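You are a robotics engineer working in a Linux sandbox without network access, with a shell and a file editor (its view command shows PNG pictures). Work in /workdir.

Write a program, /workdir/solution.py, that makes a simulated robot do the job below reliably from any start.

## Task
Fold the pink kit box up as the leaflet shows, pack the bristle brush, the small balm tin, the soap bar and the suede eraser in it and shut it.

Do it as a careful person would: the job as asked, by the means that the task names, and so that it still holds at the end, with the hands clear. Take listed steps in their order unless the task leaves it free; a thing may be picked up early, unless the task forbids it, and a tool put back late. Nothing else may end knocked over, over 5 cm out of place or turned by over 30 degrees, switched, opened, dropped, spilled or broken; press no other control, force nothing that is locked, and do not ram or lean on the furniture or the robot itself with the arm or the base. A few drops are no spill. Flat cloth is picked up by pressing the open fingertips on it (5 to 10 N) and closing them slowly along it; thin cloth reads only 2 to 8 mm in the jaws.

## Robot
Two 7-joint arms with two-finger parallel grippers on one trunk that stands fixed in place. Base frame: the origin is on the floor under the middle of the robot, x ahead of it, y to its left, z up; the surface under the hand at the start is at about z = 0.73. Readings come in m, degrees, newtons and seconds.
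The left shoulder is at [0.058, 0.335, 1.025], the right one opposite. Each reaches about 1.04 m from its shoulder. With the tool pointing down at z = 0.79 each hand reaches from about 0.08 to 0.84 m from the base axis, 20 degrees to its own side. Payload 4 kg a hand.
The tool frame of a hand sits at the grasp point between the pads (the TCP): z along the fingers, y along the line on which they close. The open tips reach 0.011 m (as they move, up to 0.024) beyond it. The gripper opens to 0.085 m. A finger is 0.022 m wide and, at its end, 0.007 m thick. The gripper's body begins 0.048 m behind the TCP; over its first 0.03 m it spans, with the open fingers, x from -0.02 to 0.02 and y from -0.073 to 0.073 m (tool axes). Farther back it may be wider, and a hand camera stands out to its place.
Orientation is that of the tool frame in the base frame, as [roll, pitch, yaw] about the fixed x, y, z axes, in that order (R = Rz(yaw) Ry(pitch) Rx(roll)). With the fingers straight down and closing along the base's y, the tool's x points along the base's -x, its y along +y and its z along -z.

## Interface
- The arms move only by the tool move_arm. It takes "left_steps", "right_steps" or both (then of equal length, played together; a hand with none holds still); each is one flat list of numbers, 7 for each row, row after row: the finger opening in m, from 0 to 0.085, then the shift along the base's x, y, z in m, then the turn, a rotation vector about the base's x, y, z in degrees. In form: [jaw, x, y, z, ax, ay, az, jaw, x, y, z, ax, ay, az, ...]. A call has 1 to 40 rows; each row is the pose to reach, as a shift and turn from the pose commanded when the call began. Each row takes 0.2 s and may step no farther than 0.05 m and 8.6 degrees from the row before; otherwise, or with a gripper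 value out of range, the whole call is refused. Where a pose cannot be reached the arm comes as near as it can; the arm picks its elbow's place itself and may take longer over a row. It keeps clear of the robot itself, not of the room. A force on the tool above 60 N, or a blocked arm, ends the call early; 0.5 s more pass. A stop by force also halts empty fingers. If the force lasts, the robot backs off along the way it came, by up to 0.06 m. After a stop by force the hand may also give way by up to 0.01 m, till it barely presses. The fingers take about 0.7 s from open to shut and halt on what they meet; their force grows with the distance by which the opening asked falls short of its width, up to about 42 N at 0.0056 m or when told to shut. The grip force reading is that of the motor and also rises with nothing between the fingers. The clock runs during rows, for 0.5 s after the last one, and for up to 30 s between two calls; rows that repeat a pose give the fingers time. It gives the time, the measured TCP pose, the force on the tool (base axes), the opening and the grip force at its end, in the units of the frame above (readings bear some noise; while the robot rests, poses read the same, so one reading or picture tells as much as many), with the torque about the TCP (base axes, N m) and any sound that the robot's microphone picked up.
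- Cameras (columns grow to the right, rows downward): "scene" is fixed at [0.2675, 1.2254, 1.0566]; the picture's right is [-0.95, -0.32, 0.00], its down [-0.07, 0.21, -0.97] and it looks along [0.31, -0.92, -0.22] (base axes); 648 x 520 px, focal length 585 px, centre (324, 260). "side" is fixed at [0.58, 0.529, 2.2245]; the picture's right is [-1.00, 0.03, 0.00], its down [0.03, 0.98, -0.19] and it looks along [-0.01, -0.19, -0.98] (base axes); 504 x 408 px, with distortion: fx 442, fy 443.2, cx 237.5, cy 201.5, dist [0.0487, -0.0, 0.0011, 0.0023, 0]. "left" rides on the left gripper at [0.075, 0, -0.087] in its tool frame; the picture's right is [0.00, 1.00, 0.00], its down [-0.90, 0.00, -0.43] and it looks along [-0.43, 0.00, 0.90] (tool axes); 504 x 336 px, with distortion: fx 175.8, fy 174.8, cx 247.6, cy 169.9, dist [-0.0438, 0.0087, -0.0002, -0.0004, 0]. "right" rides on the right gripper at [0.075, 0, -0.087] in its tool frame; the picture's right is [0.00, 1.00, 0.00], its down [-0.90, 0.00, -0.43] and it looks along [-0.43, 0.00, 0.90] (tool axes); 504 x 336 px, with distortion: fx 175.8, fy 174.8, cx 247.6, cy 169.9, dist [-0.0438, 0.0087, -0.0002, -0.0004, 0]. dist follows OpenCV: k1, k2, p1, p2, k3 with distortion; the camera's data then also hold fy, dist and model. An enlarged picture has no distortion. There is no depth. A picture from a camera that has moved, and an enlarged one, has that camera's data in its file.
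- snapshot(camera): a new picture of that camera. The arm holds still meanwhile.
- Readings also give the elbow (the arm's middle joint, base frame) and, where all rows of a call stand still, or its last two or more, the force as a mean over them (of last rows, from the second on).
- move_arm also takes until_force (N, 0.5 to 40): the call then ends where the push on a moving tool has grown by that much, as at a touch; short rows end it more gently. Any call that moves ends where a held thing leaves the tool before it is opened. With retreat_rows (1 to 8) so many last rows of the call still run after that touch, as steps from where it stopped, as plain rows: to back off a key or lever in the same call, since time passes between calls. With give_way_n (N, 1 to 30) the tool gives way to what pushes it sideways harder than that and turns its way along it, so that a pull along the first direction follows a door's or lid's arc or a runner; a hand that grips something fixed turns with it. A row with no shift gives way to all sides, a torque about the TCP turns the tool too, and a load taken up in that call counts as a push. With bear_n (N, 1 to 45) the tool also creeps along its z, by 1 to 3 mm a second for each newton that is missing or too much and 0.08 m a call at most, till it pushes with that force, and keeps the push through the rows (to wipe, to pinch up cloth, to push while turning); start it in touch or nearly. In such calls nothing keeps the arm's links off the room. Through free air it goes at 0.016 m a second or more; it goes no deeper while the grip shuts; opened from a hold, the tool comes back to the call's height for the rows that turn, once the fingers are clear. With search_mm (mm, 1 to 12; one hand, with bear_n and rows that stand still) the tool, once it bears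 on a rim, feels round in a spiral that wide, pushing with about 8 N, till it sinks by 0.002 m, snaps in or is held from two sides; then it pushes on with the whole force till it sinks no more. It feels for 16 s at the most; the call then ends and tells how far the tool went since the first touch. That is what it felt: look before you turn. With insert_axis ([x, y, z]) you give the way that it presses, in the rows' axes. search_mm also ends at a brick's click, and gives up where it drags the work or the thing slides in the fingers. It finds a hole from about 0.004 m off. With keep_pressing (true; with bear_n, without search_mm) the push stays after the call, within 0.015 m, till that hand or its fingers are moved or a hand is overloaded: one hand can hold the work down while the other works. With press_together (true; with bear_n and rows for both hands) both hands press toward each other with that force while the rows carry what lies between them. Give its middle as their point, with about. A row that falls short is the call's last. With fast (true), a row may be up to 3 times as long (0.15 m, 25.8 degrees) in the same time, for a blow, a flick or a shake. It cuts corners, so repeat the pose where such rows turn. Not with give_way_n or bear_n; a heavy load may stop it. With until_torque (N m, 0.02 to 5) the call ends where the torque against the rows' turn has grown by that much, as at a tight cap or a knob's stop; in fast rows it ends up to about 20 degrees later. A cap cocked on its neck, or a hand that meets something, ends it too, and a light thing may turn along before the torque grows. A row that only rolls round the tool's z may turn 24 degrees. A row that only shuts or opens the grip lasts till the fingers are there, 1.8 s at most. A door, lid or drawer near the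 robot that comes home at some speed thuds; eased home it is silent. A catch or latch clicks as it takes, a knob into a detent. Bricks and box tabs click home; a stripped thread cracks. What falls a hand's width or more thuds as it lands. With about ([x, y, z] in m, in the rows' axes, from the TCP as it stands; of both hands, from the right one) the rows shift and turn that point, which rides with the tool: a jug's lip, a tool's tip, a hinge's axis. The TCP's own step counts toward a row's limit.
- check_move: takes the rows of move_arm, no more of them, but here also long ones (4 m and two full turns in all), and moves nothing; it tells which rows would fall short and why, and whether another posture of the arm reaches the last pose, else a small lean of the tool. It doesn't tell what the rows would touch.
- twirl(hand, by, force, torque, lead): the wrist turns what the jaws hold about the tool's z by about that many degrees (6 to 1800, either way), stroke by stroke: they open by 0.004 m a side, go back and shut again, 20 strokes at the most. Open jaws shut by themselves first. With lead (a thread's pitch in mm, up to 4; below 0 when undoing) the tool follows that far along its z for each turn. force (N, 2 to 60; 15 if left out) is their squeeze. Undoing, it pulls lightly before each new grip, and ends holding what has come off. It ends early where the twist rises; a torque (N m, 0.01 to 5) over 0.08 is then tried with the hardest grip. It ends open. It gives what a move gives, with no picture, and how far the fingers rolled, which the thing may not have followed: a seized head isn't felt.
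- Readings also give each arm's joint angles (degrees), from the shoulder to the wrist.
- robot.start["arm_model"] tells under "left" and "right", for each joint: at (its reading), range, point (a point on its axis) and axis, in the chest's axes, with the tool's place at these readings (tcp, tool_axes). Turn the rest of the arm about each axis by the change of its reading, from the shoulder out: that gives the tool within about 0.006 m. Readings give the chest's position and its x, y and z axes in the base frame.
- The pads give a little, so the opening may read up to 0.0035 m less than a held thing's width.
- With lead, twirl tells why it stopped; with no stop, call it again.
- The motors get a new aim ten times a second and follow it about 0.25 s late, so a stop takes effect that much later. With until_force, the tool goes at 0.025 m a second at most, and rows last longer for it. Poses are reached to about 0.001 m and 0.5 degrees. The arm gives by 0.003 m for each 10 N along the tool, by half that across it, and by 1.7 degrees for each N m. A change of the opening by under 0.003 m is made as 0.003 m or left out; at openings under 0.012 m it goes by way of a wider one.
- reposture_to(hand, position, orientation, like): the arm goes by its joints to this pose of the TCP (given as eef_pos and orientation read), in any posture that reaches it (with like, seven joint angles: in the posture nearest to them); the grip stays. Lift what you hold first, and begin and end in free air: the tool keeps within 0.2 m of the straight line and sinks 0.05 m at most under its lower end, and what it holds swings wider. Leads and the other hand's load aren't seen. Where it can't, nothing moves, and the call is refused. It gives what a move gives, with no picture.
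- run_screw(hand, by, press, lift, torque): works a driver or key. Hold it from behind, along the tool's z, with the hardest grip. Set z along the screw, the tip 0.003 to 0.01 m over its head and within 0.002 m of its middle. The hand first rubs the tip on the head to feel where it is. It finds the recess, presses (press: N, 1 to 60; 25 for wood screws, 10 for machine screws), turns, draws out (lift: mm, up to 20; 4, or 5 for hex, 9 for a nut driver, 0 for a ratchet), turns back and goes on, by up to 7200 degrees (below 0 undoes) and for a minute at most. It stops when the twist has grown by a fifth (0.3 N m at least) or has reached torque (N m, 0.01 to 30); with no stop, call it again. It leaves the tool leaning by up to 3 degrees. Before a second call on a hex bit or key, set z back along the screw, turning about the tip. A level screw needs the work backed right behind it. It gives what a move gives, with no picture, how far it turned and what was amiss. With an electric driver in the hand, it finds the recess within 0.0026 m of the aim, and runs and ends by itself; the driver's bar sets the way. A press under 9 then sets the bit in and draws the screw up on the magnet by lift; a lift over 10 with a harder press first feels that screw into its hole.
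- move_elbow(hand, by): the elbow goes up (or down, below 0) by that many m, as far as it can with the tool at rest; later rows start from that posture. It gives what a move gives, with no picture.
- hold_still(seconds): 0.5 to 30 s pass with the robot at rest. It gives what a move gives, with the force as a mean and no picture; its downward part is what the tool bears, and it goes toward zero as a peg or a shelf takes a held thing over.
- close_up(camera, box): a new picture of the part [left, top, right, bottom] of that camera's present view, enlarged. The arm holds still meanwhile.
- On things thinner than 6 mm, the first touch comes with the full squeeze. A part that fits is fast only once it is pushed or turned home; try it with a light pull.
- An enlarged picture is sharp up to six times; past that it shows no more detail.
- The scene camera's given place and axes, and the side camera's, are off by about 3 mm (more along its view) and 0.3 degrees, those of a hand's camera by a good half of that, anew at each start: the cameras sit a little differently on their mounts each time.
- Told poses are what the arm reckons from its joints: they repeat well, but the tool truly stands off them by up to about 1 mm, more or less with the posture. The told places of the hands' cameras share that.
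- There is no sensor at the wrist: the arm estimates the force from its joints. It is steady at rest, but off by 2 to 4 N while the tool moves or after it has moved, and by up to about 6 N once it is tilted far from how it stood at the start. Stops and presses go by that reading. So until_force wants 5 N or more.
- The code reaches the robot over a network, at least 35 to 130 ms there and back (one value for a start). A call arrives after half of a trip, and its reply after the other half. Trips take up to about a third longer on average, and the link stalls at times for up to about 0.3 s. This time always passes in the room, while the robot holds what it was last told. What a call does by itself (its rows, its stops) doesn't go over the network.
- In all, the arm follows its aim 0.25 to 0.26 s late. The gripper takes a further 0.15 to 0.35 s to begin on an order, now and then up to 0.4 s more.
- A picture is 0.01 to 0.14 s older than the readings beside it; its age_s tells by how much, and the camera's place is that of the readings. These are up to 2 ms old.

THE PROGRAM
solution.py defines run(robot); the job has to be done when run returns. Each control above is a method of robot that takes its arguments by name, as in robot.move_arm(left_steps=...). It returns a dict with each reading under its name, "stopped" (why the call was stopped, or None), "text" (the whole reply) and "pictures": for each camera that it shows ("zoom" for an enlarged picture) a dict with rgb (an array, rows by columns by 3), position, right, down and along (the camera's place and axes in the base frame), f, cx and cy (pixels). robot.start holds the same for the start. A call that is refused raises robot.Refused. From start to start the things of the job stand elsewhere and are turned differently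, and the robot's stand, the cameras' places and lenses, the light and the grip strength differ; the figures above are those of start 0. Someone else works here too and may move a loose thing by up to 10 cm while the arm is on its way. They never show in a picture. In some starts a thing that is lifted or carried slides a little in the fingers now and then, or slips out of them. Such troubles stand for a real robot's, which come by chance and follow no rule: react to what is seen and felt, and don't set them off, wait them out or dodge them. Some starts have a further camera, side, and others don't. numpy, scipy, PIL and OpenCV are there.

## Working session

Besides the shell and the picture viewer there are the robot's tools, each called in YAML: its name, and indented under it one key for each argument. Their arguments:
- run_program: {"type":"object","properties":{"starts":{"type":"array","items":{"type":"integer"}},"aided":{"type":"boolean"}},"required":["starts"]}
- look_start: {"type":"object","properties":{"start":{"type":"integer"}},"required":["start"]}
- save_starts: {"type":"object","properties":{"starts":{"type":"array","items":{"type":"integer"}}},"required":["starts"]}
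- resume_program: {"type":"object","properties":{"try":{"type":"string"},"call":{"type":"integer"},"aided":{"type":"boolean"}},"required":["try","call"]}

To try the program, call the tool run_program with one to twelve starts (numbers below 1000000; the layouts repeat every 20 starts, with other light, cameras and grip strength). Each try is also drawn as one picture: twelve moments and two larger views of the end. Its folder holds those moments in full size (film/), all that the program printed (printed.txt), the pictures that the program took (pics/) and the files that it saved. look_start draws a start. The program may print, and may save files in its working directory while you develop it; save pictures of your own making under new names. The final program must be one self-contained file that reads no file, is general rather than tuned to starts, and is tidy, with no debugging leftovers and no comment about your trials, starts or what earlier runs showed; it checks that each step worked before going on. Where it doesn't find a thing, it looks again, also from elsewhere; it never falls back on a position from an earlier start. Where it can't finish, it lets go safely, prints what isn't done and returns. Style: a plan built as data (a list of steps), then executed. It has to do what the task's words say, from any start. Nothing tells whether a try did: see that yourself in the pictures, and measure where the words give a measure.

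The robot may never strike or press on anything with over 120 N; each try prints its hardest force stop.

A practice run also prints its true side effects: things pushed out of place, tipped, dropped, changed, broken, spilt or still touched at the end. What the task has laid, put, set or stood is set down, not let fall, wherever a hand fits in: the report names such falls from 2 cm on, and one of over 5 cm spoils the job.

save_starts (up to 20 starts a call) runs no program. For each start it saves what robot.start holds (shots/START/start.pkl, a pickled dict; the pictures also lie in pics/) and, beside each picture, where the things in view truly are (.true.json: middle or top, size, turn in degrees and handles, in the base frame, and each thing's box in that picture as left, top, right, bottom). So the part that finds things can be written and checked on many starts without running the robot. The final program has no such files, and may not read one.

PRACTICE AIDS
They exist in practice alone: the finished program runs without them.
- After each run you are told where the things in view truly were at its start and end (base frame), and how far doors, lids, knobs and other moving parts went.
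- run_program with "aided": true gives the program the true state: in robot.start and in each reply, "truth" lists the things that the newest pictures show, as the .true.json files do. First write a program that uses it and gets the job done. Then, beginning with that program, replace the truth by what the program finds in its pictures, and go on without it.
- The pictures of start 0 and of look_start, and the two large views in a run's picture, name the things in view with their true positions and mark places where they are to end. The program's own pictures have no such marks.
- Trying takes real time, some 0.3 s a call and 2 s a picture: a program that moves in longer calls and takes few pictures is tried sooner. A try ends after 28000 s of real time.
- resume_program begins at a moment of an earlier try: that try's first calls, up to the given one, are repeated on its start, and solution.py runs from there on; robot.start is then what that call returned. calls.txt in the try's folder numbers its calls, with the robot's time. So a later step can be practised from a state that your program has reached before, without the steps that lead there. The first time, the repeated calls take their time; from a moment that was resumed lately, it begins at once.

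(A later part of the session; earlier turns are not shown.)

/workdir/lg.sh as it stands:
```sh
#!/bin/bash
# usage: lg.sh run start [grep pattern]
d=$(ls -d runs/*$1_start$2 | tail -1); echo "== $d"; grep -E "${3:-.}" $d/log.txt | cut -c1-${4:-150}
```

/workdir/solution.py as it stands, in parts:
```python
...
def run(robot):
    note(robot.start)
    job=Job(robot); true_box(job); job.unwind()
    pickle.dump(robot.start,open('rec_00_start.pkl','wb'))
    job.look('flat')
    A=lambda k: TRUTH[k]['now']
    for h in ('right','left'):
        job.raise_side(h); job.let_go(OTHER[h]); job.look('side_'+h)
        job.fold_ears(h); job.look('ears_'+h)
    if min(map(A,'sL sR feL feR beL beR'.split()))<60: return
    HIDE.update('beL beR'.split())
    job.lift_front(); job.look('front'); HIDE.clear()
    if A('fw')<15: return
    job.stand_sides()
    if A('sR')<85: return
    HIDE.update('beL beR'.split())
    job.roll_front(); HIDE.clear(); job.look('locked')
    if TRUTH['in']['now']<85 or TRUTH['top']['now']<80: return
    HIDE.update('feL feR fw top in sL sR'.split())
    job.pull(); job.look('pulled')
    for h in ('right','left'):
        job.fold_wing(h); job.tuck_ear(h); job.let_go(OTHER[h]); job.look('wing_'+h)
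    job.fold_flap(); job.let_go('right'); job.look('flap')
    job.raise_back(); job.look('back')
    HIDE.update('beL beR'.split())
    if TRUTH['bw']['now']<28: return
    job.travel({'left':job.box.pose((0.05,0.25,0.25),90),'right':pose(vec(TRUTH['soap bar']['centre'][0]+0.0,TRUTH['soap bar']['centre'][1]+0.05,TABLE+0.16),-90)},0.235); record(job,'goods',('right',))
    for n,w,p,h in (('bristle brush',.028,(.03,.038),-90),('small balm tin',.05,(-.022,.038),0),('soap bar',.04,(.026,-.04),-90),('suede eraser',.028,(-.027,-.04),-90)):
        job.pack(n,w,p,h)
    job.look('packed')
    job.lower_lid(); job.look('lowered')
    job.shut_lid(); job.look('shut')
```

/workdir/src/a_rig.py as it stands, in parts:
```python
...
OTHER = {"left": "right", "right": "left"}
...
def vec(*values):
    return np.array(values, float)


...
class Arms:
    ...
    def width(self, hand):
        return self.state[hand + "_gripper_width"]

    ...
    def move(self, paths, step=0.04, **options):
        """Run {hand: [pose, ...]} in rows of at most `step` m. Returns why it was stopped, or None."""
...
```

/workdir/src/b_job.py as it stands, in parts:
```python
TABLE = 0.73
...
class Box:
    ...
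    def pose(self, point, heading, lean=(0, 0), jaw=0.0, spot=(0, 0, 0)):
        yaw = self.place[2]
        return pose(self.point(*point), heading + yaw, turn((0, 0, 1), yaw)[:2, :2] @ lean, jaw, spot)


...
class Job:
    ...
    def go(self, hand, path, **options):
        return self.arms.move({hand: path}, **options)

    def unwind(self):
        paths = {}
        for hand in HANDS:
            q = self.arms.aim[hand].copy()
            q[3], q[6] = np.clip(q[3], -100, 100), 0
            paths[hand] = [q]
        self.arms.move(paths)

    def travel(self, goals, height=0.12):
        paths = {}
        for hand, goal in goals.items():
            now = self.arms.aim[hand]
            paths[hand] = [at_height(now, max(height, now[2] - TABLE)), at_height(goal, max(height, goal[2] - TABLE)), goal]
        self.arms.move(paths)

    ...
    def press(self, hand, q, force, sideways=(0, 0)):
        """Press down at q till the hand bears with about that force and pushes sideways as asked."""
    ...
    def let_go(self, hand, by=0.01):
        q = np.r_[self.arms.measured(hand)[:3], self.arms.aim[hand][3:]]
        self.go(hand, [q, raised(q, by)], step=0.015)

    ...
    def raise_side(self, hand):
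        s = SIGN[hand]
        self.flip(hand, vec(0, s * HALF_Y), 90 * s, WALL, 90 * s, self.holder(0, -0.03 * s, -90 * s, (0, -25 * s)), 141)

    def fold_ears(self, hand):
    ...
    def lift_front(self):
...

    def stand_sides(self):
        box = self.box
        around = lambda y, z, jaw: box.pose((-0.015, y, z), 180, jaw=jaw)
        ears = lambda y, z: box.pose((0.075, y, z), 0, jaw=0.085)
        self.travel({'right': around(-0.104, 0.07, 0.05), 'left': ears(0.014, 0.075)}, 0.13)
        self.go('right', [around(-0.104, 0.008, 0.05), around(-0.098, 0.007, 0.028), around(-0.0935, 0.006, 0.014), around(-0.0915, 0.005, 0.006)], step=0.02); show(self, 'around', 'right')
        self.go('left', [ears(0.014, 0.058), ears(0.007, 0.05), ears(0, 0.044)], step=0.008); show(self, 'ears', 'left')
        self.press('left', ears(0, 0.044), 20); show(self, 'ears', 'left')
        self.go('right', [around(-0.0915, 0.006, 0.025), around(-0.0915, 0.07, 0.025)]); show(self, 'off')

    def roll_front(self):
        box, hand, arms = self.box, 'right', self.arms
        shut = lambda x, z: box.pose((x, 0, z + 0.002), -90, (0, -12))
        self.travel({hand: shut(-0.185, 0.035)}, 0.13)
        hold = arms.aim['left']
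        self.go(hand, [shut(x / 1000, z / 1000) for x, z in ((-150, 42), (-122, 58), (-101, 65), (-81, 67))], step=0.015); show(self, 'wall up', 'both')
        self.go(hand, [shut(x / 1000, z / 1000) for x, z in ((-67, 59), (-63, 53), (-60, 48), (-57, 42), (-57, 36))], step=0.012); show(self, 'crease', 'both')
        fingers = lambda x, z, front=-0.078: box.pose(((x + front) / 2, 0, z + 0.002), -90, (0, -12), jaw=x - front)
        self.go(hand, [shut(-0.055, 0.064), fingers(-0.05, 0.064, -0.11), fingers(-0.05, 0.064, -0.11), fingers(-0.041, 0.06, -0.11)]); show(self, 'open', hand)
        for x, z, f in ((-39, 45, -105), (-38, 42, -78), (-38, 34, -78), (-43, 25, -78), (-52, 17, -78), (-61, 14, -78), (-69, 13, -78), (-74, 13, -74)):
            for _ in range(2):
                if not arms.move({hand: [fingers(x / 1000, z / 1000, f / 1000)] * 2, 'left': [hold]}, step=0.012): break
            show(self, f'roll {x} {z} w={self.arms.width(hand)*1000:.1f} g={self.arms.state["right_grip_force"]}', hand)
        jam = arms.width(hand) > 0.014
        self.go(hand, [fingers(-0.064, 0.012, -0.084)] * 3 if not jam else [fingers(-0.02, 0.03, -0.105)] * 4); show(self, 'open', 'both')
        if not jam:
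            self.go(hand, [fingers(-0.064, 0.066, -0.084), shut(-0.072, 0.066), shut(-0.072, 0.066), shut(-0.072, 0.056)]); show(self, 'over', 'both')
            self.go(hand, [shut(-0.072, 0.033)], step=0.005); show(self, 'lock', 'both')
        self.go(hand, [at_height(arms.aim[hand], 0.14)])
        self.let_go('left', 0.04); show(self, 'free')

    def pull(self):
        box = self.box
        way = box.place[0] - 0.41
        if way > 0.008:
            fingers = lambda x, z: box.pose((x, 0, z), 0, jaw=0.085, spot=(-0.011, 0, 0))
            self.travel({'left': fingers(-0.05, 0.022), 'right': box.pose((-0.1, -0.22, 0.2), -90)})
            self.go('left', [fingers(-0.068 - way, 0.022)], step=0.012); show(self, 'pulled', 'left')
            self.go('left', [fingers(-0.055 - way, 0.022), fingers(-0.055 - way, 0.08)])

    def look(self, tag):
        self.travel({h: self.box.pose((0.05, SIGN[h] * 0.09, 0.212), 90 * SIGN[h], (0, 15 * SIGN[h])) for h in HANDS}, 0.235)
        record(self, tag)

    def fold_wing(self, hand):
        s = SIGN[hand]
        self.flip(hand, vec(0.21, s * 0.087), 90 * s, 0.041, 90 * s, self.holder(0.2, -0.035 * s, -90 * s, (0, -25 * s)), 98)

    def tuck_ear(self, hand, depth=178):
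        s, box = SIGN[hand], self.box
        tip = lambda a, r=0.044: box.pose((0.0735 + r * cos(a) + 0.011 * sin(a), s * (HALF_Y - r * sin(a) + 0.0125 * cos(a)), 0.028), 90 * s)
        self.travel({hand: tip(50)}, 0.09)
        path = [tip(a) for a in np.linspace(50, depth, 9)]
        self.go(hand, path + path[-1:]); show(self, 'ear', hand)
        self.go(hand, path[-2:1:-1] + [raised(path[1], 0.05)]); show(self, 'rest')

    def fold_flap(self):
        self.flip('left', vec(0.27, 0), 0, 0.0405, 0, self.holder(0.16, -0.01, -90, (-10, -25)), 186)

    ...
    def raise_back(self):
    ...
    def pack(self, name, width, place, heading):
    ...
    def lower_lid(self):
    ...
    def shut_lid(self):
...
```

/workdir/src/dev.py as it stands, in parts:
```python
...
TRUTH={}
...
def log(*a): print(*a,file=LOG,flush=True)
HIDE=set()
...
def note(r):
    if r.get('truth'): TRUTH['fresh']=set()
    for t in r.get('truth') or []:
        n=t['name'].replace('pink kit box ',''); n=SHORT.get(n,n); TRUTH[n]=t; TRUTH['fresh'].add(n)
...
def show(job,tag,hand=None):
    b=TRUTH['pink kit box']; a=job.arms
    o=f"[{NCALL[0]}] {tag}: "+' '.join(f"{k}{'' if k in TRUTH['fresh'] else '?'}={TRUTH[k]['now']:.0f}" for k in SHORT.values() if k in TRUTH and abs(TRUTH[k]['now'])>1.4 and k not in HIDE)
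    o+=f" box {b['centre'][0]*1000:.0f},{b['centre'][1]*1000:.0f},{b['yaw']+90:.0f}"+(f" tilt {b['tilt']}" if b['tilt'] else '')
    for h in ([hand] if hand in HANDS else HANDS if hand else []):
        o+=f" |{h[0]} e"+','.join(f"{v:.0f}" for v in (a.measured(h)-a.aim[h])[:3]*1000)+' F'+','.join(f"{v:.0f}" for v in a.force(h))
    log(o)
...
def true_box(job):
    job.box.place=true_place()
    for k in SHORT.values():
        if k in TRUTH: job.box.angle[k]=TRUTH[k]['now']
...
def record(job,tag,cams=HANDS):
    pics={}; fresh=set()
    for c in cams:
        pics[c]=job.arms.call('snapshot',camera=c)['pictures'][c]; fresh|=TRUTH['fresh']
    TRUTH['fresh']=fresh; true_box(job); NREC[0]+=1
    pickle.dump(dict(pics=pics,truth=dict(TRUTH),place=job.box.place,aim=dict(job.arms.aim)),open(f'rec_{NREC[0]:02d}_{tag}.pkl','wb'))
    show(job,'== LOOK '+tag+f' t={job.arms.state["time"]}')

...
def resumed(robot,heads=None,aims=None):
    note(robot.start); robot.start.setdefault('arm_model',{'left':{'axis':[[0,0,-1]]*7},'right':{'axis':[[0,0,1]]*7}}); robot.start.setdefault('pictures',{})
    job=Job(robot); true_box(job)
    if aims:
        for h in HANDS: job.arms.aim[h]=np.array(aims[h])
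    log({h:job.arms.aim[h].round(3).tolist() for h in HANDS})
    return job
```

```bash
cd /workdir && for s in 9 14 6; do ./lg.sh 041 $s | sed -n '/ears_left/,$p' | sed 's/sL?*=[0-9]* sR?*=[0-9]* feL/&/' | head -40; done
```

```text
[71] == LOOK ears_left t=114.0: sL=70 sR=70 feL=89 feR=92 beL=89 beR=89 box 566,265,-1
[80] edge lag=23.6 shift=[-3.8  0.4]: sL=70 sR=70 feL=89 feR=92 box 569,265,-1 |l e15,-1,25 F11,-1,36 |r e-24,3,1 F-27,-4,10
[81] up: sL=70 sR=70 feL=89 feR=92 top=8 in=53 box 569,265,-2 |r e-9,3,10 F-12,-3,16
[82] flip: sL=70 sR=70 feL=89 feR=92 in=24 box 569,265,-2 |r e-0,-0,-1 F-0,1,1
[83] front up: sL=70 sR=70 feL=89 feR=92 fw=19 top=10 in=44 box 568,265,-2 |r e-0,-0,-0 F-3,1,-0
[84] front up: sL=70 sR=70 feL=89 feR=92 fw=81 top=8 in=40 box 568,265,-2 |r e0,-0,1 F-3,1,3
[85] front rest: sL=70 sR=70 feL=89 feR=92 fw=38 in=24 box 568,265,-2
[89] == LOOK front t=141.9: sL=70 sR=70 feL=89 feR=92 fw=38 in=24 box 568,266,-2
[91] around: sL=70 sR=84 feL?=89 feR=92 beL=88 beR=88 fw=37 in=24 box 568,269,-2 |r e1,0,-0 F-1,0,2
[92] ears: sL=85 sR=85 feL?=89 feR=92 beL=88 beR=88 fw=37 in=24 box 568,269,-2 |l e1,1,1 F0,1,6
[96] ears: sL=92 sR=92 feL?=89 feR=92 beL=83 beR=83 fw=37 in=24 box 567,268,-1 |l e6,-1,16 F-0,-0,22
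[97] off: sL=92 sR=92 feL?=89 feR=92 beL=83 beR=83 fw=37 in=24 box 567,268,-1
   NOTE 98 right hand out of reach, : row 1 (row 1: the arm would meet the other arm; short by 0.036 m and 0.0 degrees)
   NOTE 99 right hand out of reach, : row 13 (row 13: joint 7 at its end (1 is at the shoulder); short by 0.006 m and 4.0 degrees)
[99] wall up: sL?=92 sR=92 feL=89 feR=92 fw=23 in=20 box 567,268,-1 |l e6,-2,15 F-0,-0,22 |r e0,0,0 F0,2,0
   NOTE 100 right hand out of reach, : row 1 (row 1: joint 7 at its end (1 is at the shoulder); short by 0.009 m and 1.0 degrees)
[100] crease: sL?=92 sR=92 feL=89 feR=92 fw=23 in=20 box 567,268,-1 |l e6,-2,15 F-1,-0,22 |r e0,0,0 F-1,1,2
   NOTE 101 right hand out of reach, : row 1 (row 1: joint 7 at its end (1 is at the shoulder); short by 0.029 m and 1.0 degrees)
[101] open: sL?=92 sR=92 feL=89 feR=92 fw=24 in=20 box 567,268,-1 |r e0,0,0 F0,1,1
   NOTE 102 right hand out of reach, : row 1 (row 1: joint 7 at its end (1 is at the shoulder); short by 0.012 m and 1.0 degrees)
   NOTE 103 right hand out of reach, : row 1 (row 1: joint 7 at its end (1 is at the shoulder); short by 0.012 m and 1.0 degrees)
[103] roll -39 45 w=65.5 g=0.0: sL?=92 sR=92 feL=89 feR=92 fw=28 top=-2 in=18 box 567,268,-1 |r e0,0,0 F0,1,0
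   NOTE 104 right hand out of reach, : row 1 (row 1: joint 7 at its end (1 is at the shoulder); short by 0.012 m and 1.0 degrees)
   NOTE 105 right hand out of reach, : row 1 (row 1: joint 7 at its end (1 is at the shoulder); short by 0.012 m and 1.0 degrees)
[105] roll -38 42 w=40.5 g=0.1: sL?=92 sR=92 feL=89 feR=92 fw=28 in=18 box 567,268,-1 |r e0,0,0 F0,0,1
   NOTE 106 right hand out of reach, : row 1 (row 1: joint 7 at its end (1 is at the shoulder); short by 0.009 m and 1.0 degrees)
   NOTE 107 right hand out of reach, : row 1 (row 1: joint 7 at its end (1 is at the shoulder); short by 0.009 m and 1.0 degrees)
[107] roll -38 34 w=40.5 g=0.1: sL=92 sR=92 feL=89 feR=92 fw=30 in=20 box 567,268,-1 |r e0,0,0 F1,1,0
   NOTE 108 right hand out of reach, : row 1 (row 1: joint 7 at its end (1 is at the shoulder); short by 0.009 m and 1.0 degrees)
   NOTE 109 right hand out of reach, : row 1 (row 1: joint 7 at its end (1 is at the shoulder); short by 0.009 m and 1.0 degrees)
[109] roll -43 25 w=35.5 g=0.1: sL=92 sR=92 feL=89 feR=92 fw=34 in=22 box 567,268,-1 |r e0,0,0 F0,1,2
   NOTE 110 right hand out of reach, : row 1 (row 1: joint 7 at its end (1 is at the shoulder); short by 0.008 m and 1.0 degrees)
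   NOTE 111 right hand out of reach, : row 1 (row 1: joint 7 at its end (1 is at the shoulder); short by 0.012 m and 1.0 degrees)
[111] roll -52 17 w=25.5 g=0.1: sL=92 sR=92 feL=89 feR=92 fw=38 in=24 box 567,268,-1 |r e0,0,0 F-0,2,1
   NOTE 112 right hand out of reach, : row 1 (row 1: joint 7 at its end (1 is at the shoulder); short by 0.009 m and 1.0 degrees)
   NOTE 113 right hand out of reach, : row 1 (row 1: joint 7 at its end (1 is at the shoulder); short by 0.009 m and 1.0 degrees)
[113] roll -61 14 w=17.3 g=0.5: sL=92 sR=92 feL=89 feR=92 fw=41 top=3 in=28 box 567,268,-1 |r e0,0,0 F-0,2,2
   NOTE 114 right hand out of reach, : row 1 (row 1: joint 7 at its end (1 is at the shoulder); short by 0.012 m and 1.0 degrees)
   NOTE 115 right hand out of reach, : row 1 (row 1: joint 7 at its end (1 is at the shoulder); short by 0.012 m and 1.0 degrees)
[115] roll -69 13 w=8.5 g=4.2: sL=92 sR=92 feL=89 feR=92 fw=36 top=6 in=41 box 567,268,-1 tilt 1 |r e0,0,0 F3,2,-0
[68] == LOOK ears_left t=110.0: sL=70 sR=70 feL=88 feR=89 beL=92 beR=89 box 458,114,5
[77] edge lag=19.0 shift=[-4.6  0.7]: sL=70 sR=70 feL=88 feR=89 box 462,115,5 |l e13,-2,22 F9,2,37 |r e-19,-2,1 F-28,-5,10
[78] up: sL=70 sR=70 feL=88 feR=89 top=11 in=36 box 464,115,5 |r e-12,-1,4 F-19,-5,13
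[79] flip: sL=70 sR=70 feL=88 feR=89 in=14 box 464,115,5 |r e-1,-0,0 F0,1,0
[80] front up: sL=70 sR=70 feL=88 feR=89 fw=12 top=15 in=41 box 464,115,5 |r e-3,-0,0 F-6,-1,1
[81] front up: sL=70 sR=70 feL=88 feR=89 fw=70 top=13 in=50 box 464,115,5 |r e-1,1,2 F-3,-0,4
[82] front rest: sL=70 sR=70 feL=88 feR=89 fw=32 in=24 box 464,115,5
[86] == LOOK front t=137.8: sL=70 sR=70 feL=88 feR=89 fw=31 in=24 box 463,115,5
[88] around: sL=70 sR=84 feL?=88 feR=89 beL=92 beR=89 fw=31 in=24 box 463,118,5 |r e-0,0,1 F0,1,3
[89] ears: sL=85 sR=85 feL?=88 feR=89 beL=90 beR=88 fw=31 in=24 box 463,118,5 |l e0,-0,2 F-0,2,3
   STOP 92 stopped in row 1 (left hand): the held thing left the tool; the commanded pose is now the measured one
[93] ears: sL=92 sR=92 feL?=88 feR=89 beL=84 beR=81 fw=31 in=24 box 463,116,5 |l e5,-3,14 F0,-1,25
[94] off: sL=92 sR=92 feL?=88 feR=89 beL=85 beR=83 fw=31 in?=24 box 463,116,5
[96] wall up: sL?=92 sR=92 feL=90 feR=90 fw=87 top=4 in=31 box 463,117,5 tilt 1 |l e4,-3,8 F3,-1,15 |r e0,1,0 F-3,1,0
[97] crease: sL=92 sR=92 feL=90 feR=90 fw=90 top=68 in=48 box 466,118,5 |l e3,-2,8 F2,-1,15 |r e3,3,12 F-2,0,17
[98] open: sL=92 sR=92 feL=90 feR=90 fw=88 top=50 in=34 box 466,118,5 |r e1,0,1 F-2,0,1
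[99] roll -39 45 w=66.2 g=0.3: sL=92 sR=92 feL=90 feR=90 fw=90 top=63 in=41 box 466,118,5 |r e1,0,2 F-1,-0,4
[100] roll -38 42 w=40.7 g=1.7: sL=92 sR=92 feL=90 feR=90 fw=87 top=66 in=44 box 466,118,5 |r e1,-0,1 F-1,0,4
[101] roll -38 34 w=40.3 g=0.5: sL=92 sR=92 feL=90 feR=90 fw=88 top=69 in=51 box 466,118,5 |r e0,0,2 F-0,-1,4
[102] roll -43 25 w=34.8 g=3.2: sL=92 sR=92 feL=90 feR=90 fw=88 top=76 in=59 box 466,118,5 |r e1,1,1 F0,0,3
   STOP 103 stopped in row 2 (right hand): the held thing left the tool; the commanded pose is now the measured one
[104] roll -52 17 w=26.6 g=1.8: sL=90 sR=92 feL=90 feR=90 fw=88 top=78 in=75 box 466,118,5 |r e1,0,1 F2,1,1
[105] roll -61 14 w=17.8 g=1.8: sL=90 sR=92 feL=90 feR=90 fw=89 top=78 in=90 box 466,118,5 |r e2,1,1 F4,3,1
[106] roll -69 13 w=14.4 g=13.9: sL=90 sR=92 feL=90 feR=90 fw=89 top=73 in=100 box 465,118,5 |r e4,0,2 F5,2,2
[107] roll -74 13 w=9.2 g=29.0: sL=90 sR=92 feL=90 feR=90 fw=90 top=70 in=110 box 464,118,5 |r e2,0,2 F4,1,2
[108] open: sL=90 sR=92 feL=90 feR=90 fw=89 top=68 in=104 box 464,118,5 |l e3,-3,7 F2,-0,15 |r e1,-0,0 F1,-0,-0
[109] over: sL?=90 sR=92 feL=90 feR=90 fw=90 top=48 in=124 bw=4 box 458,117,6 tilt 4 |l e0,-3,7 F-1,0,16 |r e-3,1,2 F-4,0,3
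[110] lock: sL?=90 sR=92 feL=90 feR=90 fw=91 top=53 in=122 box 459,118,5 |l e2,-3,7 F2,0,14 |r e-5,2,13 F-11,-6,25
[112] free: sL?=90 sR=88 feL=90 feR=90 fw=90 top=25 in=130 bw=12 lid=4 box 443,114,5 tilt 20
[115] == LOOK locked t=195.3: sL=88 sR=88 feL=90 feR=90 beL=77 beR=72 fw=90 top=26 in=130 bw=6 lid?=4 box 573,38,5 tilt 20
[68] == LOOK ears_left t=111.5: sL=70 sR=70 feL=89 feR=88 beL=89 beR=92 box 485,54,0
[77] edge lag=22.6 shift=[-2.2  0.9]: sL=70 sR=70 feL=89 feR=88 box 486,53,0 |l e14,-4,27 F8,-1,38 |r e-23,0,1 F-26,0,9
[78] up: sL=70 sR=70 feL=89 feR=88 top=11 in=35 box 490,54,0 |r e-13,-0,3 F-19,-2,14
[79] flip: sL=70 sR=70 feL=89 feR=88 in=14 box 490,54,0 |r e-0,-0,0 F-1,2,-2
[80] front up: sL=70 sR=70 feL=89 feR=88 fw=12 top=14 in=38 box 490,54,0 |r e-4,-0,0 F-7,1,1
[81] front up: sL=70 sR=70 feL=89 feR=88 fw=66 top=14 in=53 box 490,54,0 |r e-1,0,2 F-2,2,2
[82] front rest: sL=70 sR=70 feL=89 feR=88 fw=29 top=2 in=25 box 490,54,0
[86] == LOOK front t=139.8: sL=70 sR=70 feL=89 feR=88 fw=29 top?=2 in=25 box 489,54,0
[88] around: sL=70 sR=83 feL?=89 feR=88 beL=88 beR=92 fw=29 top=2 in=25 box 488,56,0 |r e-1,-0,-0 F-1,-0,-1
[89] ears: sL=84 sR=84 feL?=89 feR=88 beL=88 beR=91 fw=29 top=2 in=25 box 488,56,0 |l e1,0,2 F0,1,3
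[93] ears: sL=92 sR=92 feL?=89 feR=88 beL=84 beR=88 fw=29 top=2 in=25 box 488,55,1 |l e5,-3,14 F0,1,20
[94] off: sL=92 sR=92 feL?=89 feR=88 beL=84 beR=87 fw=29 top=2 in=25 box 488,55,1
[96] wall up: sL=92 sR=92 feL=90 feR=89 fw=86 top=6 in=33 box 488,55,1 tilt 1 |l e5,-3,14 F1,0,19 |r e-0,0,-0 F-2,-0,0
[97] crease: sL=92 sR=92 feL=90 feR=90 fw=90 top=68 in=54 box 488,55,1 |l e5,-3,14 F0,1,19 |r e3,2,9 F1,2,14
[98] open: sL=92 sR=92 feL=90 feR=90 fw=87 top=51 in=37 box 488,55,1 |r e-1,-0,0 F-0,2,-0
[99] roll -39 45 w=66.1 g=0.6: sL=92 sR=92 feL=90 feR=90 fw=90 top=62 in=44 box 488,55,1 |r e-0,0,0 F0,-1,2
[100] roll -38 42 w=40.9 g=2.0: sL=92 sR=92 feL=90 feR=90 fw=89 top=63 in=47 box 488,55,1 |r e-0,0,1 F-0,2,3
[101] roll -38 34 w=40.3 g=0.6: sL=92 sR=92 feL=90 feR=90 fw=90 top=66 in=53 box 488,55,1 |r e0,0,2 F0,2,4
[102] roll -43 25 w=35.6 g=1.3: sL=92 sR=92 feL=90 feR=90 fw=90 top=68 in=65 box 488,55,1 |r e0,1,3 F1,2,6
[103] roll -52 17 w=26.9 g=2.0: sL=92 sR=92 feL=90 feR=90 fw=90 top=68 in=84 box 488,55,1 |r e0,1,1 F2,1,3
[104] roll -61 14 w=17.1 g=1.8: sL=92 sR=92 feL=90 feR=90 fw=90 top=68 in=100 box 488,55,1 |r e-0,0,1 F4,1,2
[105] roll -69 13 w=9.2 g=8.9: sL=92 sR=92 feL=90 feR=90 fw=90 top=69 in=111 box 488,55,1 |r e-0,0,0 F2,1,1
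[106] roll -74 13 w=9.2 g=8.8: sL=92 sR=92 feL=90 feR=90 fw=90 top=69 in=111 box 488,55,1 |r e0,0,0 F2,1,1
[107] open: sL=92 sR=92 feL=90 feR=90 fw=90 top=65 in=107 box 488,55,1 |l e4,-3,13 F0,0,19 |r e-0,1,-0 F2,2,-1
[108] over: sL?=92 sR=92 feL=89 feR=90 fw=52 top=43 in=74 box 485,55,1 |l e3,-3,12 F-1,0,17 |r e-0,-0,0 F-1,1,2
[109] lock: sL?=92 sR=92 feL=89 feR=90 fw=50 top=44 in=80 box 485,55,1 |l e3,-3,12 F0,0,16 |r e-0,-0,18 F-7,-7,34
[111] free: sL?=92 sR=70 feL=89 feR=88 fw=51 top=39 in=65 box 485,55,1
[114] == LOOK locked t=197.0: sL=70 sR=70 feL=89 feR=88 beL=84 beR=87 fw=51 top=39 in=65 box 485,55,1
```

```bash
cd /workdir && grep -n "def roll_front" -A22 src/b_job_old.py; for r in 026 027 028 029; do echo == $r; grep -E "crease|roll|open|lock|over|click|free" runs/${r}_start19/printed.txt | cut -c1-175 | tail -18; done
```

```text
155:    def roll_front(self):
156-        box, hand = self.box, 'right'
157-        shut = lambda x, z: box.pose((x, 0, z + 0.002), -90, (0, -12))
158-        self.travel({hand: shut(-0.175, 0.06)}, 0.13)
159-        for x, z in ((-81, 67), (-67, 59), (-63, 53), (-60, 48), (-57, 42), (-57, 36)):
160-            self.go(hand, [shut(x / 1000, z / 1000)], step=0.012); show(self, f'crease {x} {z}', hand)
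161-        zoom(self, 'scene', (-0.05, 0, 0.03), 0.13)
162-        fingers = lambda x, z, front=-0.078: box.pose(((x + front) / 2, 0, z + 0.002), -90, (0, -12), jaw=x - front)
163-        self.go(hand, [shut(-0.055, 0.066), fingers(-0.05, 0.066, -0.11), fingers(-0.038, 0.062, -0.11)]); show(self, 'open', hand)
164-        for x, z, f in ((-32, 48, -105), (-30, 38, -90), (-33, 28, -78), (-41, 18, -78), (-50, 13, -78), (-60, 13, -78), (-69, 13, -78)):
165-            self.go(hand, [fingers(x / 1000, z / 1000, f / 1000)] * 2, step=0.012); show(self, f'roll {x} {z} w={self.arms.width(hand)*1000:.1f} g={self.arms.state["right_grip_force"]}', hand)
166-            if x in (-33, -50, -69): zoom(self, 'scene', (-0.05, 0, 0.03), 0.13)
167-        self.go(hand, [fingers(-0.06, 0.013, -0.086)] * 3); show(self, 'open')
168-        self.go(hand, [fingers(-0.06, 0.07, -0.086)]); show(self, 'up')
169-        zoom(self, 'scene', (-0.05, 0, 0.03), 0.13)
170-
171-    def fold_wing(self, hand):
172-        s = SIGN[hand]
173-        self.flip(hand, vec(0.21, s * 0.087), 90 * s, 0.041, 90 * s, self.holder(0.2, -0.035 * s, -90 * s, (0, -25 * s)), 98)
174-
175-    def tuck_ear(self, hand, depth=178):
176-        s, box = SIGN[hand], self.box
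177-        tip = lambda a, r=0.044: box.pose((0.0735 + r * cos(a) + 0.011 * sin(a), s * (HALF_Y - r * sin(a) + 0.0125 * cos(a)), 0.028), 90 * s)
== 026
[2] crease -100 66: sL?=92 sR=92 feL=89 feR=89 beL=76 beR=78 fw=74 top=3 in=26 box 435,160,0 | r err[-0.3  0.3  0.9] F[-3.2 -0.4  0.4]
[3] crease -81 67: sL?=92 sR=92 feL=90 feR=90 beL=76 beR=78 fw=87 top=5 in=27 box 436,160,0 | r err[-0.7  0.1  0.9] F[-2.5  1.7  0.8]
[4] crease -73 63: sL?=92 sR=92 feL=90 feR=90 beL=76 beR=78 fw=90 top=9 in=34 box 436,160,0 | r err[-2.   0.3  1.5] F[-4.   1.4  2.9]
[5] crease -67 59: sL?=92 sR=92 feL=90 feR=90 beL=76 beR=78 fw=90 top=14 in=38 box 436,161,0 | r err[-4.5  0.4  3.4] F[-8.  -1.7  5.4]
[6] crease -63 53: sL?=92 sR=92 feL=90 feR=90 beL=76 beR=78 fw=91 top=38 in=41 box 436,161,0 | r err[-3.4  0.9  5. ] F[-7.5 -1.1  8.9]
[7] crease -60 48: sL=92 sR=92 feL=90 feR=90 beL=76 beR=78 fw=91 top=55 in=37 box 436,161,0 | r err[-2.2  1.7  7.3] F[-5.1 -0.6 11. ]
[8] crease -57 42: sL=92 sR=92 feL=90 feR=90 beL=76 beR=78 fw=90 top=68 in=38 box 436,161,0 | r err[0.3 2.6 9.1] F[-3.6  0.  14.2]
[11] open: sL=92 sR=92 feL=90 feR=90 beL=76 beR=78 fw=90 top=56 in=32 box 436,161,0 | r err[18.3  1.5  2.1] F[-1.9  2.   4.3]
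[12] roll -32 48 w=75.2 g=1.9: sL=92 sR=92 feL=90 feR=90 beL=76 beR=78 fw=77 top=52 in=30 box 436,161,0 | r err[18.9  1.1  2. ] F[-2.3  3.   5. ]
[13] roll -30 38 w=64.0 g=2.4: sL=92 sR=92 feL=90 feR=90 beL=76 beR=78 fw=90 top=62 in=32 box 436,161,0 | r err[17.9  1.1  1.7] F[-3.4  1.1  5. ]
[14] roll -33 28 w=48.4 g=1.8: sL=92 sR=92 feL=90 feR=90 beL=76 beR=78 fw=90 top=68 in=38 box 436,161,0 | r err[19.   0.6  2.4] F[-1.4  1.3  5.1]
[16] roll -41 18 w=41.2 g=1.3: sL=92 sR=92 feL=90 feR=90 beL=76 beR=78 fw=90 top=68 in=42 box 436,161,0 | r err[20.5  0.5  3.1] F[-2.   0.8  5. ]
[17] roll -50 13 w=35.2 g=20.3: sL=92 sR=92 feL=90 feR=90 beL=76 beR=78 fw=90 top=68 in=44 box 436,161,0 | r err[26.4  0.5  6.7] F[5.7 0.2 8.7]
[19] roll -60 13 w=35.2 g=19.5: sL=92 sR=92 feL=90 feR=90 beL=76 beR=78 fw=86 top=70 in=46 box 436,161,0 | r err[27.6  0.4  6.3] F[ 8.4 -1.   8.6]
[20] roll -69 13 w=34.4 g=16.2: sL=92 sR=92 feL=89 feR=89 beL=75 beR=77 fw=80 top=72 in=49 box 435,161,0 | r err[26.5  0.4  6.3] F[7.7 0.1 8.5]
[22] open: sL=90 sR=90 feL=89 feR=89 beL=74 beR=75 fw=78 top=73 in=45 box 435,161,0
== 027
[2] crease -81 67: sL?=92 sR=92 feL=90 feR=90 beL=75 beR=77 fw=88 top=5 in=26 box 435,160,0 tilt 1 | r err[ 0.2  0.  -0.6] F[-3.1 -1.5  0.2]
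[3] crease -67 59: sL?=92 sR=92 feL=90 feR=90 beL=76 beR=78 fw=90 top=14 in=38 box 436,160,0 | r err[-5.8  0.3  2.3] F[-10.   -1.8   5.9]
[4] crease -63 53: sL?=92 sR=92 feL=90 feR=90 beL=78 beR=79 fw=91 top=28 in=38 box 437,162,-1 | r err[-5.6  2.5  6.2] F[-8.6 -0.5 11.2]
[5] crease -60 48: sL?=92 sR=92 feL=90 feR=90 beL=78 beR=79 fw=91 top=58 in=34 box 437,162,-1 | r err[-2.4  3.1  7.4] F[-5.9 -1.1  9.7]
[6] crease -57 42: sL=92 sR=92 feL=90 feR=90 beL=78 beR=79 fw=90 top=67 in=37 box 437,162,-1 | r err[-0.2  3.9  9.8] F[-3.2 -0.3 14.7]
[7] crease -57 36: sL=92 sR=92 feL=90 feR=90 beL=78 beR=79 fw=90 top=69 in=46 box 437,162,-1 | r err[ 2.1  4.2 12.6] F[-1.2 -0.7 18.2]
[10] open: sL?=92 sR=92 feL=90 feR=90 beL=78 beR=79 fw=90 top=51 in=31 box 437,162,-1 | r err[-0.4  0.6 -0.6] F[-2.5 -1.   1.3]
[11] roll -32 48 w=72.0 g=0.6: sL?=92 sR=92 feL=90 feR=90 beL=78 beR=79 fw=90 top=63 in=37 box 437,162,-1 | r err[ 0.   0.4 -0.4] F[-3.6  0.2  1.9]
[12] roll -30 38 w=60.4 g=0.9: sL=92 sR=92 feL=90 feR=90 beL=78 beR=79 fw=90 top=67 in=45 box 437,162,-1 | r err[-0.6  0.1  0.3] F[-2.  -2.3  3.6]
[13] roll -33 28 w=43.2 g=0.8: sL=92 sR=92 feL=90 feR=90 beL=78 beR=79 fw=90 top=68 in=56 box 437,162,-1 | r err[0.9 0.4 1.9] F[-0.9 -1.1  3.7]
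[15] roll -41 18 w=35.6 g=1.2: sL=90 sR=90 feL=90 feR=90 beL=77 beR=78 fw=89 top=70 in=72 box 437,162,-1 | r err[0. 0. 0.] F[-1.1  0.7  0.9]
[16] roll -50 13 w=26.4 g=2.3: sL=89 sR=90 feL=90 feR=90 beL=77 beR=78 fw=89 top=80 in=76 box 437,162,-1 | r err[ 0.7 -0.1  0.3] F[-1.2 -0.4  1.6]
[18] roll -60 13 w=21.2 g=2.8: sL=89 sR=90 feL=90 feR=90 beL=74 beR=75 fw=89 top=71 in=92 box 436,162,-1 | r err[1.6 0.4 0.5] F[-0.4  1.7 -0.2]
[19] roll -69 13 w=11.6 g=8.3: sL?=89 sR=90 feL=90 feR=90 beL=74 beR=75 fw=90 top=70 in=107 box 436,162,-1 | r err[ 1.7 -0.3  0.3] F[1.4 0.1 1.5]
[21] open: sL?=89 sR=91 feL=90 feR=90 beL=70 beR=69 fw=88 top=69 in=92 box 431,162,-1
== 028
[9] open: sR=90 feL=90 feR=90 beL=74 beR=74 fw=90 top=71 in=107 box 436,162,-1 | l err[0.8 0.8 2.3] F[0.6 1.  6.5] | r err[ 0.   0.3 -0.7] F[ 0.2  0.1 -0.6]
== 029
[2] over: sL=89 sR=90 feR=90 beL=73 beR=74 fw=90 top=71 in=107 box 436,162,-1 | r err[ 0.8 -0.   0.6] F[-0.6  0.7 -0.8]
   NOTE 8 heard: click, click
[13] free: sL=89 sR=90 feR=90 beL=71 beR=73 fw=89 top=87 in=92 box 433,161,0 | r err[ 0.3 -0.8 -0.1] F[-0.4  0.  -0.8]
```

```bash
cd /workdir && chmod +x mk.sh && cp e1.py e1_full.py && python3 - <<'E'
s=open('src/b_job.py').read()
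a=s.index("    def stand_sides"); b=s.index("    def pull(self)")
s=s[:a]+'''    def stand_sides(self):
        box = self.box
        around = lambda y, z, jaw: box.pose((-0.035, y, z), 180, jaw=jaw)
        ears = lambda y, z: box.pose((0.075, y, z), 0, jaw=0.085)
        self.travel({'right': around(-0.104, 0.07, 0.05), 'left': ears(0.014, 0.075)}, 0.13)
        self.go('right', [around(-0.104, 0.008, 0.05), around(-0.098, 0.007, 0.028), around(-0.0935, 0.006, 0.014), around(-0.0915, 0.005, 0.006)], step=0.02); show(self, 'around', 'right')
        self.go('left', [ears(0.014, 0.058), ears(0.007, 0.05), ears(0, 0.044)], step=0.008); show(self, 'ears', 'left')
        self.press('left', ears(0, 0.044), 20); show(self, 'ears', 'left')
        self.go('right', [around(-0.0915, 0.006, 0.025), around(-0.0915, 0.07, 0.025), box.pose((-0.08, -0.13, 0.13), 180)]); show(self, 'off')

    def roll_front(self):
        box, hand, arms = self.box, 'right', self.arms
        y, lean = -0.035, (0, -18)
        shut = lambda x, z: box.pose((x, y, z + 0.0035), 90, lean)
        self.travel({hand: shut(-0.185, 0.035)}, 0.13)
        hold = arms.aim['left']
        self.go(hand, [shut(x / 1000, z / 1000) for x, z in ((-150, 42), (-122, 58), (-101, 65), (-81, 67))], step=0.015); show(self, 'wall up', 'both')
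        self.go(hand, [shut(x / 1000, z / 1000) for x, z in ((-67, 59), (-63, 53), (-60, 48), (-57, 42), (-57, 38))], step=0.012); show(self, 'crease', 'both')
        fingers = lambda x, z, front=-0.078: box.pose(((x + front) / 2, y, z + 0.0035), 90, lean, jaw=x - front)
        self.go(hand, [shut(-0.055, 0.064), fingers(-0.05, 0.064, -0.11), fingers(-0.05, 0.064, -0.11), fingers(-0.041, 0.06, -0.11)]); show(self, 'open', hand)
        for x, z, f in ((-39, 45, -105), (-38, 42, -78), (-38, 34, -78), (-43, 25, -78), (-52, 17, -78), (-61, 14, -78), (-69, 13, -78)):
            for _ in range(2):
                if not arms.move({hand: [fingers(x / 1000, z / 1000, f / 1000)] * 2, 'left': [hold]}, step=0.012): break
            show(self, f'roll {x} {z} w={self.arms.width(hand)*1000:.1f} g={self.arms.state["right_grip_force"]}', hand)
        self.let_go('left', 0.03); show(self, 'ears free', 'both')
        top = lambda z: box.pose((-0.072, 0.055, z + 0.004), 90, (0, 22))
        self.go('left', [box.pose((0.03, 0.07, 0.1), 45, (0, 15)), top(0.08), top(0.058)]); show(self, 'over', 'both')
        for z in (0.048, 0.044, 0.04, 0.036, 0.032):
            self.go('left', [top(z)], step=0.005); show(self, f'lock {z}', 'both')
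        self.let_go('left', 0.06)
        self.go(hand, [fingers(-0.058, 0.013, -0.088)] * 3 + [fingers(-0.058, 0.08, -0.088)]); show(self, 'free')

'''+s[b:]
open('src/b_job.py','w').write(s)
E
cat > e1.py <<'E'
A=lambda k: TRUTH[k]['now']
def s_sides(job):
    job.look('flat')
    for h in ('right','left'):
        job.raise_side(h); job.let_go(OTHER[h]); job.look('side_'+h)
        job.fold_ears(h); job.look('ears_'+h)
    return min(map(A,'sL sR feL feR beL beR'.split()))>60
def s_front(job):
    HIDE.update('beL beR'.split())
    job.lift_front(); job.look('front'); HIDE.clear()
    return A('fw')>15
def s_lock(job):
    job.stand_sides()
    if A('sR')<85: return
    HIDE.update('beL beR feL feR'.split())
    job.roll_front(); HIDE.clear(); job.look('locked')
    return A('in')>85 and A('top')>80
def s_pull(job):
    HIDE.update('feL feR fw top in sL sR'.split())
    job.pull(); job.look('pulled'); return 1
def s_wings(job):
    HIDE.update('feL feR fw top in sL sR'.split())
    for h in ('right','left'):
        job.fold_wing(h); job.tuck_ear(h); job.let_go(OTHER[h]); job.look('wing_'+h)
    return 1
def s_flap(job):
    HIDE.update('feL feR fw top in sL sR'.split())
    job.fold_flap(); job.let_go('right'); job.look('flap'); return A('flap')>80
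def s_back(job):
    HIDE.update('feL feR fw top in sL sR'.split())
    job.raise_back(); job.look('back'); return A('bw')>28
def s_pack(job):
    HIDE.update('feL feR fw top in sL sR beL beR'.split())
    job.travel({'left':job.box.pose((0.05,0.25,0.25),90),'right':pose(vec(TRUTH['soap bar']['centre'][0]+0.0,TRUTH['soap bar']['centre'][1]+0.05,TABLE+0.16),-90)},0.235); record(job,'goods',('right',))
    for n,w,p,h in (('bristle brush',.028,(.03,.038),-90),('small balm tin',.05,(-.022,.038),0),('soap bar',.04,(.026,-.04),-90),('suede eraser',.028,(-.027,-.04),-90)):
        job.pack(n,w,p,h)
    job.look('packed'); return 1
def s_lower(job):
    HIDE.update('feL feR fw top in sL sR beL beR'.split())
    job.lower_lid(); job.look('lowered'); return 1
def s_shut(job):
    HIDE.update('feL feR fw top in sL sR beL beR'.split())
    job.shut_lid(); job.look('shut')
STAGES='sides front lock pull wings flap back pack lower shut'.split()
def run(robot):
    if robot.start['time']<0.1:
        note(robot.start)
        job=Job(robot); true_box(job); job.unwind()
        pickle.dump(robot.start,open('rec_00_start.pkl','wb')); first='sides'
    else:
        job=resumed(robot); first=FIRST
        job.look('resumed')
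    for s in STAGES[STAGES.index(first):STAGES.index(LAST)+1]:
        if not globals()['s_'+s](job): log('FAILED',s); break
E
cat > mk.sh <<'E'
#!/bin/bash
# usage: mk.sh FIRST LAST
( cat src/a_rig.py src/b_job.py src/dev.py e1.py; echo "FIRST,LAST='${1:-sides}','${2:-shut}'" ) > solution.py; python3 -m py_compile solution.py
E
./mk.sh lock lock
```

```text
(no output)
```

resume_program:
  try: "041_start9"
  call: 89
  aided: true

```text
start 9: the program ran to its end; ended at 201 s after 34 calls; force stops 0; side effects: none; picture: runs/042_start9/film.png
truly, at the start (base frame, m): pink kit box middle [0.561, 0.262, 0.731], turned -92.0 degrees; bristle brush middle [0.605, -0.06, 0.749], turned -90.0 degrees; pink kit box inside top [0.563, 0.262, 0.733], turned -92.0 degrees; small balm tin middle [0.53, 0.005, 0.748], turned -90.0 degrees; soap bar middle [0.525, -0.088, 0.748], turned -86.0 degrees; suede eraser middle [0.452, -0.03, 0.747], turned -95.0 degrees; pink kit box left side middle [0.565, 0.378, 0.731], turned to 0.0 degrees (shut 90.0, open 0.0); pink kit box left front ear middle [0.463, 0.382, 0.731], turned to -0.0 degrees (shut 90.0, open 0.0); pink kit box front wall middle [0.46, 0.266, 0.731], turned to -0.0 degrees (shut 90.0, open 0.0); pink kit box wall top middle [0.432, 0.267, 0.731], turned to -0.0 degrees (shut 90.0, open 0.0); pink kit box inner wall middle [0.405, 0.268, 0.731], turned to 0.0 degrees (shut 90.0, open 0.0); pink kit box left back ear middle [0.666, 0.375, 0.731], turned to 0.0 degrees (shut 90.0, open 0.0); pink kit box back wall middle [0.663, 0.259, 0.731], turned to -0.0 degrees (shut 90.0, open 0.0); pink kit box right side middle [0.557, 0.146, 0.731], turned to 0.0 degrees (shut 90.0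, open 0.0); pink kit box right front ear middle [0.455, 0.15, 0.731], turned to -0.0 degrees (shut 90.0, open 0.0); goods board middle [0.53, -0.04, 0.734], turned -90.0 degrees
truly, at the end (base frame, m): pink kit box middle [0.569, 0.271, 0.732], turned -92.0 degrees; bristle brush middle [0.605, -0.06, 0.749], turned -90.0 degrees; pink kit box inside top [0.57, 0.27, 0.733], turned -92.0 degrees; small balm tin middle [0.53, 0.005, 0.748], turned -90.0 degrees; soap bar middle [0.525, -0.088, 0.748], turned -86.0 degrees; suede eraser middle [0.452, -0.03, 0.747], turned -95.0 degrees; pink kit box left back ear middle [0.645, 0.333, 0.756], turned to 88.4 degrees (shut 90.0, open 0.0); pink kit box left side middle [0.571, 0.362, 0.756], turned to 89.2 degrees (shut 90.0, open 0.0); pink kit box right back ear middle [0.641, 0.204, 0.756], turned to 88.7 degrees (shut 90.0, open 0.0); pink kit box right side middle [0.566, 0.179, 0.756], turned to 89.2 degrees (shut 90.0, open 0.0); pink kit box wall top middle [0.495, 0.273, 0.781], turned to 88.2 degrees (shut 90.0, open 0.0); pink kit box left front ear middle [0.497, 0.335, 0.756], turned to 89.6 degrees (shut 90.0, open 0.0); pink kit box right front ear middle [0.493, 0.21, 0.756], turned to 89.6 degrees (shut 90.0, open 0.0); pink kit box back wall middle [0.67, 0.267, 0.732], turned to -0.0 degrees (shut 90.0, open 0.0); pink kit box inner wall middle [0.499, 0.273, 0.757], turned to 90.9 degrees (shut 90.0, open 0.0); pink kit box front wall middle [0.492, 0.273, 0.756], turned to 89.4 degrees (shut 90.0, open 0.0)
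truly, parts that move: pink kit box left side turns from 90 (shut) to 0 (open) degrees: 0 at the start, 0 to 136.7 on the way, 89.2 at the end; pink kit box left front ear turns from 90 (shut) to 0 (open) degrees: -0 at the start, -3.9 to 171.9 on the way, 89.6 at the end; pink kit box front wall turns from 90 (shut) to 0 (open) degrees: -0 at the start, -0.1 to 90.5 on the way, 89.4 at the end; pink kit box wall top turns from 90 (shut) to 0 (open) degrees: -0 at the start, -0 to 89.8 on the way, 88.2 at the end; pink kit box inner wall turns from 90 (shut) to 0 (open) degrees: 0 at the start, 0 to 110.9 on the way, 90.9 at the end; pink kit box left back ear turns from 90 (shut) to 0 (open) degrees: 0 at the start, -3.8 to 172 on the way, 88.4 at the end; pink kit box back wall turns from 90 (shut) to 0 (open) degrees: -0 at the start, -0.1 to 0.4 on the way, -0 at the end; pink kit box right side turns from 90 (shut) to 0 (open) degrees: 0 at the start, 0 to 136.7 on the way, 89.2 at the end
```

```bash
cd /workdir && ./lg.sh "" 9
```

```text
== runs/042_start9
{'left': [0.618, 0.36, 0.965, 89.087, 0.34, 15.197, 0.0], 'right': [0.614, 0.166, 0.965, -91.054, -2.64, -16.759, 0.0]}
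[3] == LOOK resumed t=143.2: sL=70 sR=70 feL=89 feR=92 beL=88 beR=88 fw?=38 in=24 box 568,266,-2
[5] around: sL=70 sR=84 feL?=89 feR=92 beL=88 beR=88 fw=37 in=24 box 568,269,-2 |r e-0,0,1 F0,0,2
[6] ears: sL=84 sR=85 feL?=89 feR=92 beL=87 beR=88 fw=37 in=24 box 568,269,-2 |l e1,1,2 F2,0,4
[10] ears: sL=92 sR=92 feL?=89 feR=92 beL=86 beR=87 fw=37 in=24 box 568,268,-1 |l e3,-1,9 F0,-1,12
[11] off: sL=92 sR=92 feL=89 feR=92 beL=86 beR=88 fw?=37 in?=24 box 568,268,-1
[13] wall up: sL=92 sR=92 fw=85 top=4 in=32 box 568,268,-1 |l e2,-1,7 F0,-1,11 |r e-1,0,-0 F-3,-0,2
[14] crease: sL=92 sR=92 fw=90 top=65 in=43 box 571,269,-2 |l e2,0,7 F1,-1,11 |r e1,3,12 F-3,-0,14
[15] open: sL=92 sR=92 fw=90 top=47 in=33 box 571,269,-2 |r e-0,1,0 F-2,2,2
[16] roll -39 45 w=66.8 g=0.7: sL=92 sR=92 fw=90 top=59 in=42 box 571,269,-2 |r e1,0,2 F-1,2,4
[17] roll -38 42 w=40.5 g=0.0: sL=92 sR=92 fw=90 top=62 in=45 box 571,269,-2 |r e1,-0,2 F-1,0,4
[18] roll -38 34 w=40.8 g=0.9: sL=92 sR=92 fw=90 top=65 in=50 box 571,269,-2 |r e1,1,4 F-1,0,6
[19] roll -43 25 w=35.2 g=1.3: sL=92 sR=92 fw=90 top=68 in=63 box 571,269,-2 |r e3,1,4 F2,1,8
[20] roll -52 17 w=26.5 g=1.5: sL=92 sR=92 fw=90 top=69 in=83 box 571,269,-2 |r e3,-0,2 F3,2,4
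[21] roll -61 14 w=17.5 g=1.3: sL=92 sR=92 fw=90 top=69 in=97 box 571,269,-2 |r e3,-0,1 F3,1,3
[22] roll -69 13 w=9.2 g=12.4: sL=92 sR=92 fw=90 top=70 in=111 box 570,269,-2 |r e2,-1,0 F3,1,2
   STOP 23 stopped in row 3 (left hand): the held thing left the tool; the commanded pose is now the measured one
[23] ears free: sL=92 sR=92 fw=90 top=69 in=111 box 567,270,-2 |l e0,0,0 F1,-0,0 |r e0,0,0 F-1,-1,3
[24] over: sL=92 sR=92 fw=90 top=69 in=111 box 567,270,-2 |l e-1,0,0 F0,1,1 |r e-0,0,0 F-1,-0,1
[25] lock 0.048: sL=92 sR=92 fw=90 top=69 in=111 box 567,270,-2 |l e1,0,5 F-1,-1,12 |r e-0,0,0 F-0,0,1
[26] lock 0.044: sL=92 sR=92 fw=90 top=69 in=111 box 567,270,-2 |l e1,0,9 F-3,0,20 |r e-0,0,0 F0,1,1
[27] lock 0.04: sL=92 sR=92 fw=90 top=69 in=111 box 567,270,-2 |l e1,0,13 F-5,0,28 |r e-0,0,0 F1,1,1
[28] lock 0.036: sL=92 sR=92 fw=90 top=69 in=111 box 567,270,-2 |l e1,0,17 F-7,0,36 |r e-0,0,0 F1,1,1
   STOP 29 stopped in row 1 (right hand): the held thing left the tool; the commanded pose is now the measured one
   NOTE 29 heard: click, click
[29] lock 0.032: sL=89 sR=89 fw=90 top=90 in=91 box 567,270,-2 |l e0,0,0 F-2,-0,5 |r e0,0,0 F-1,-0,2
[31] free: sL=89 sR=89 fw=89 top=88 in=91 box 569,271,-2
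[34] == LOOK locked t=200.6: sL=89 sR=89 feL=90 feR=90 beL=88 beR=89 fw=89 top=88 in=91 box 569,271,-2
```

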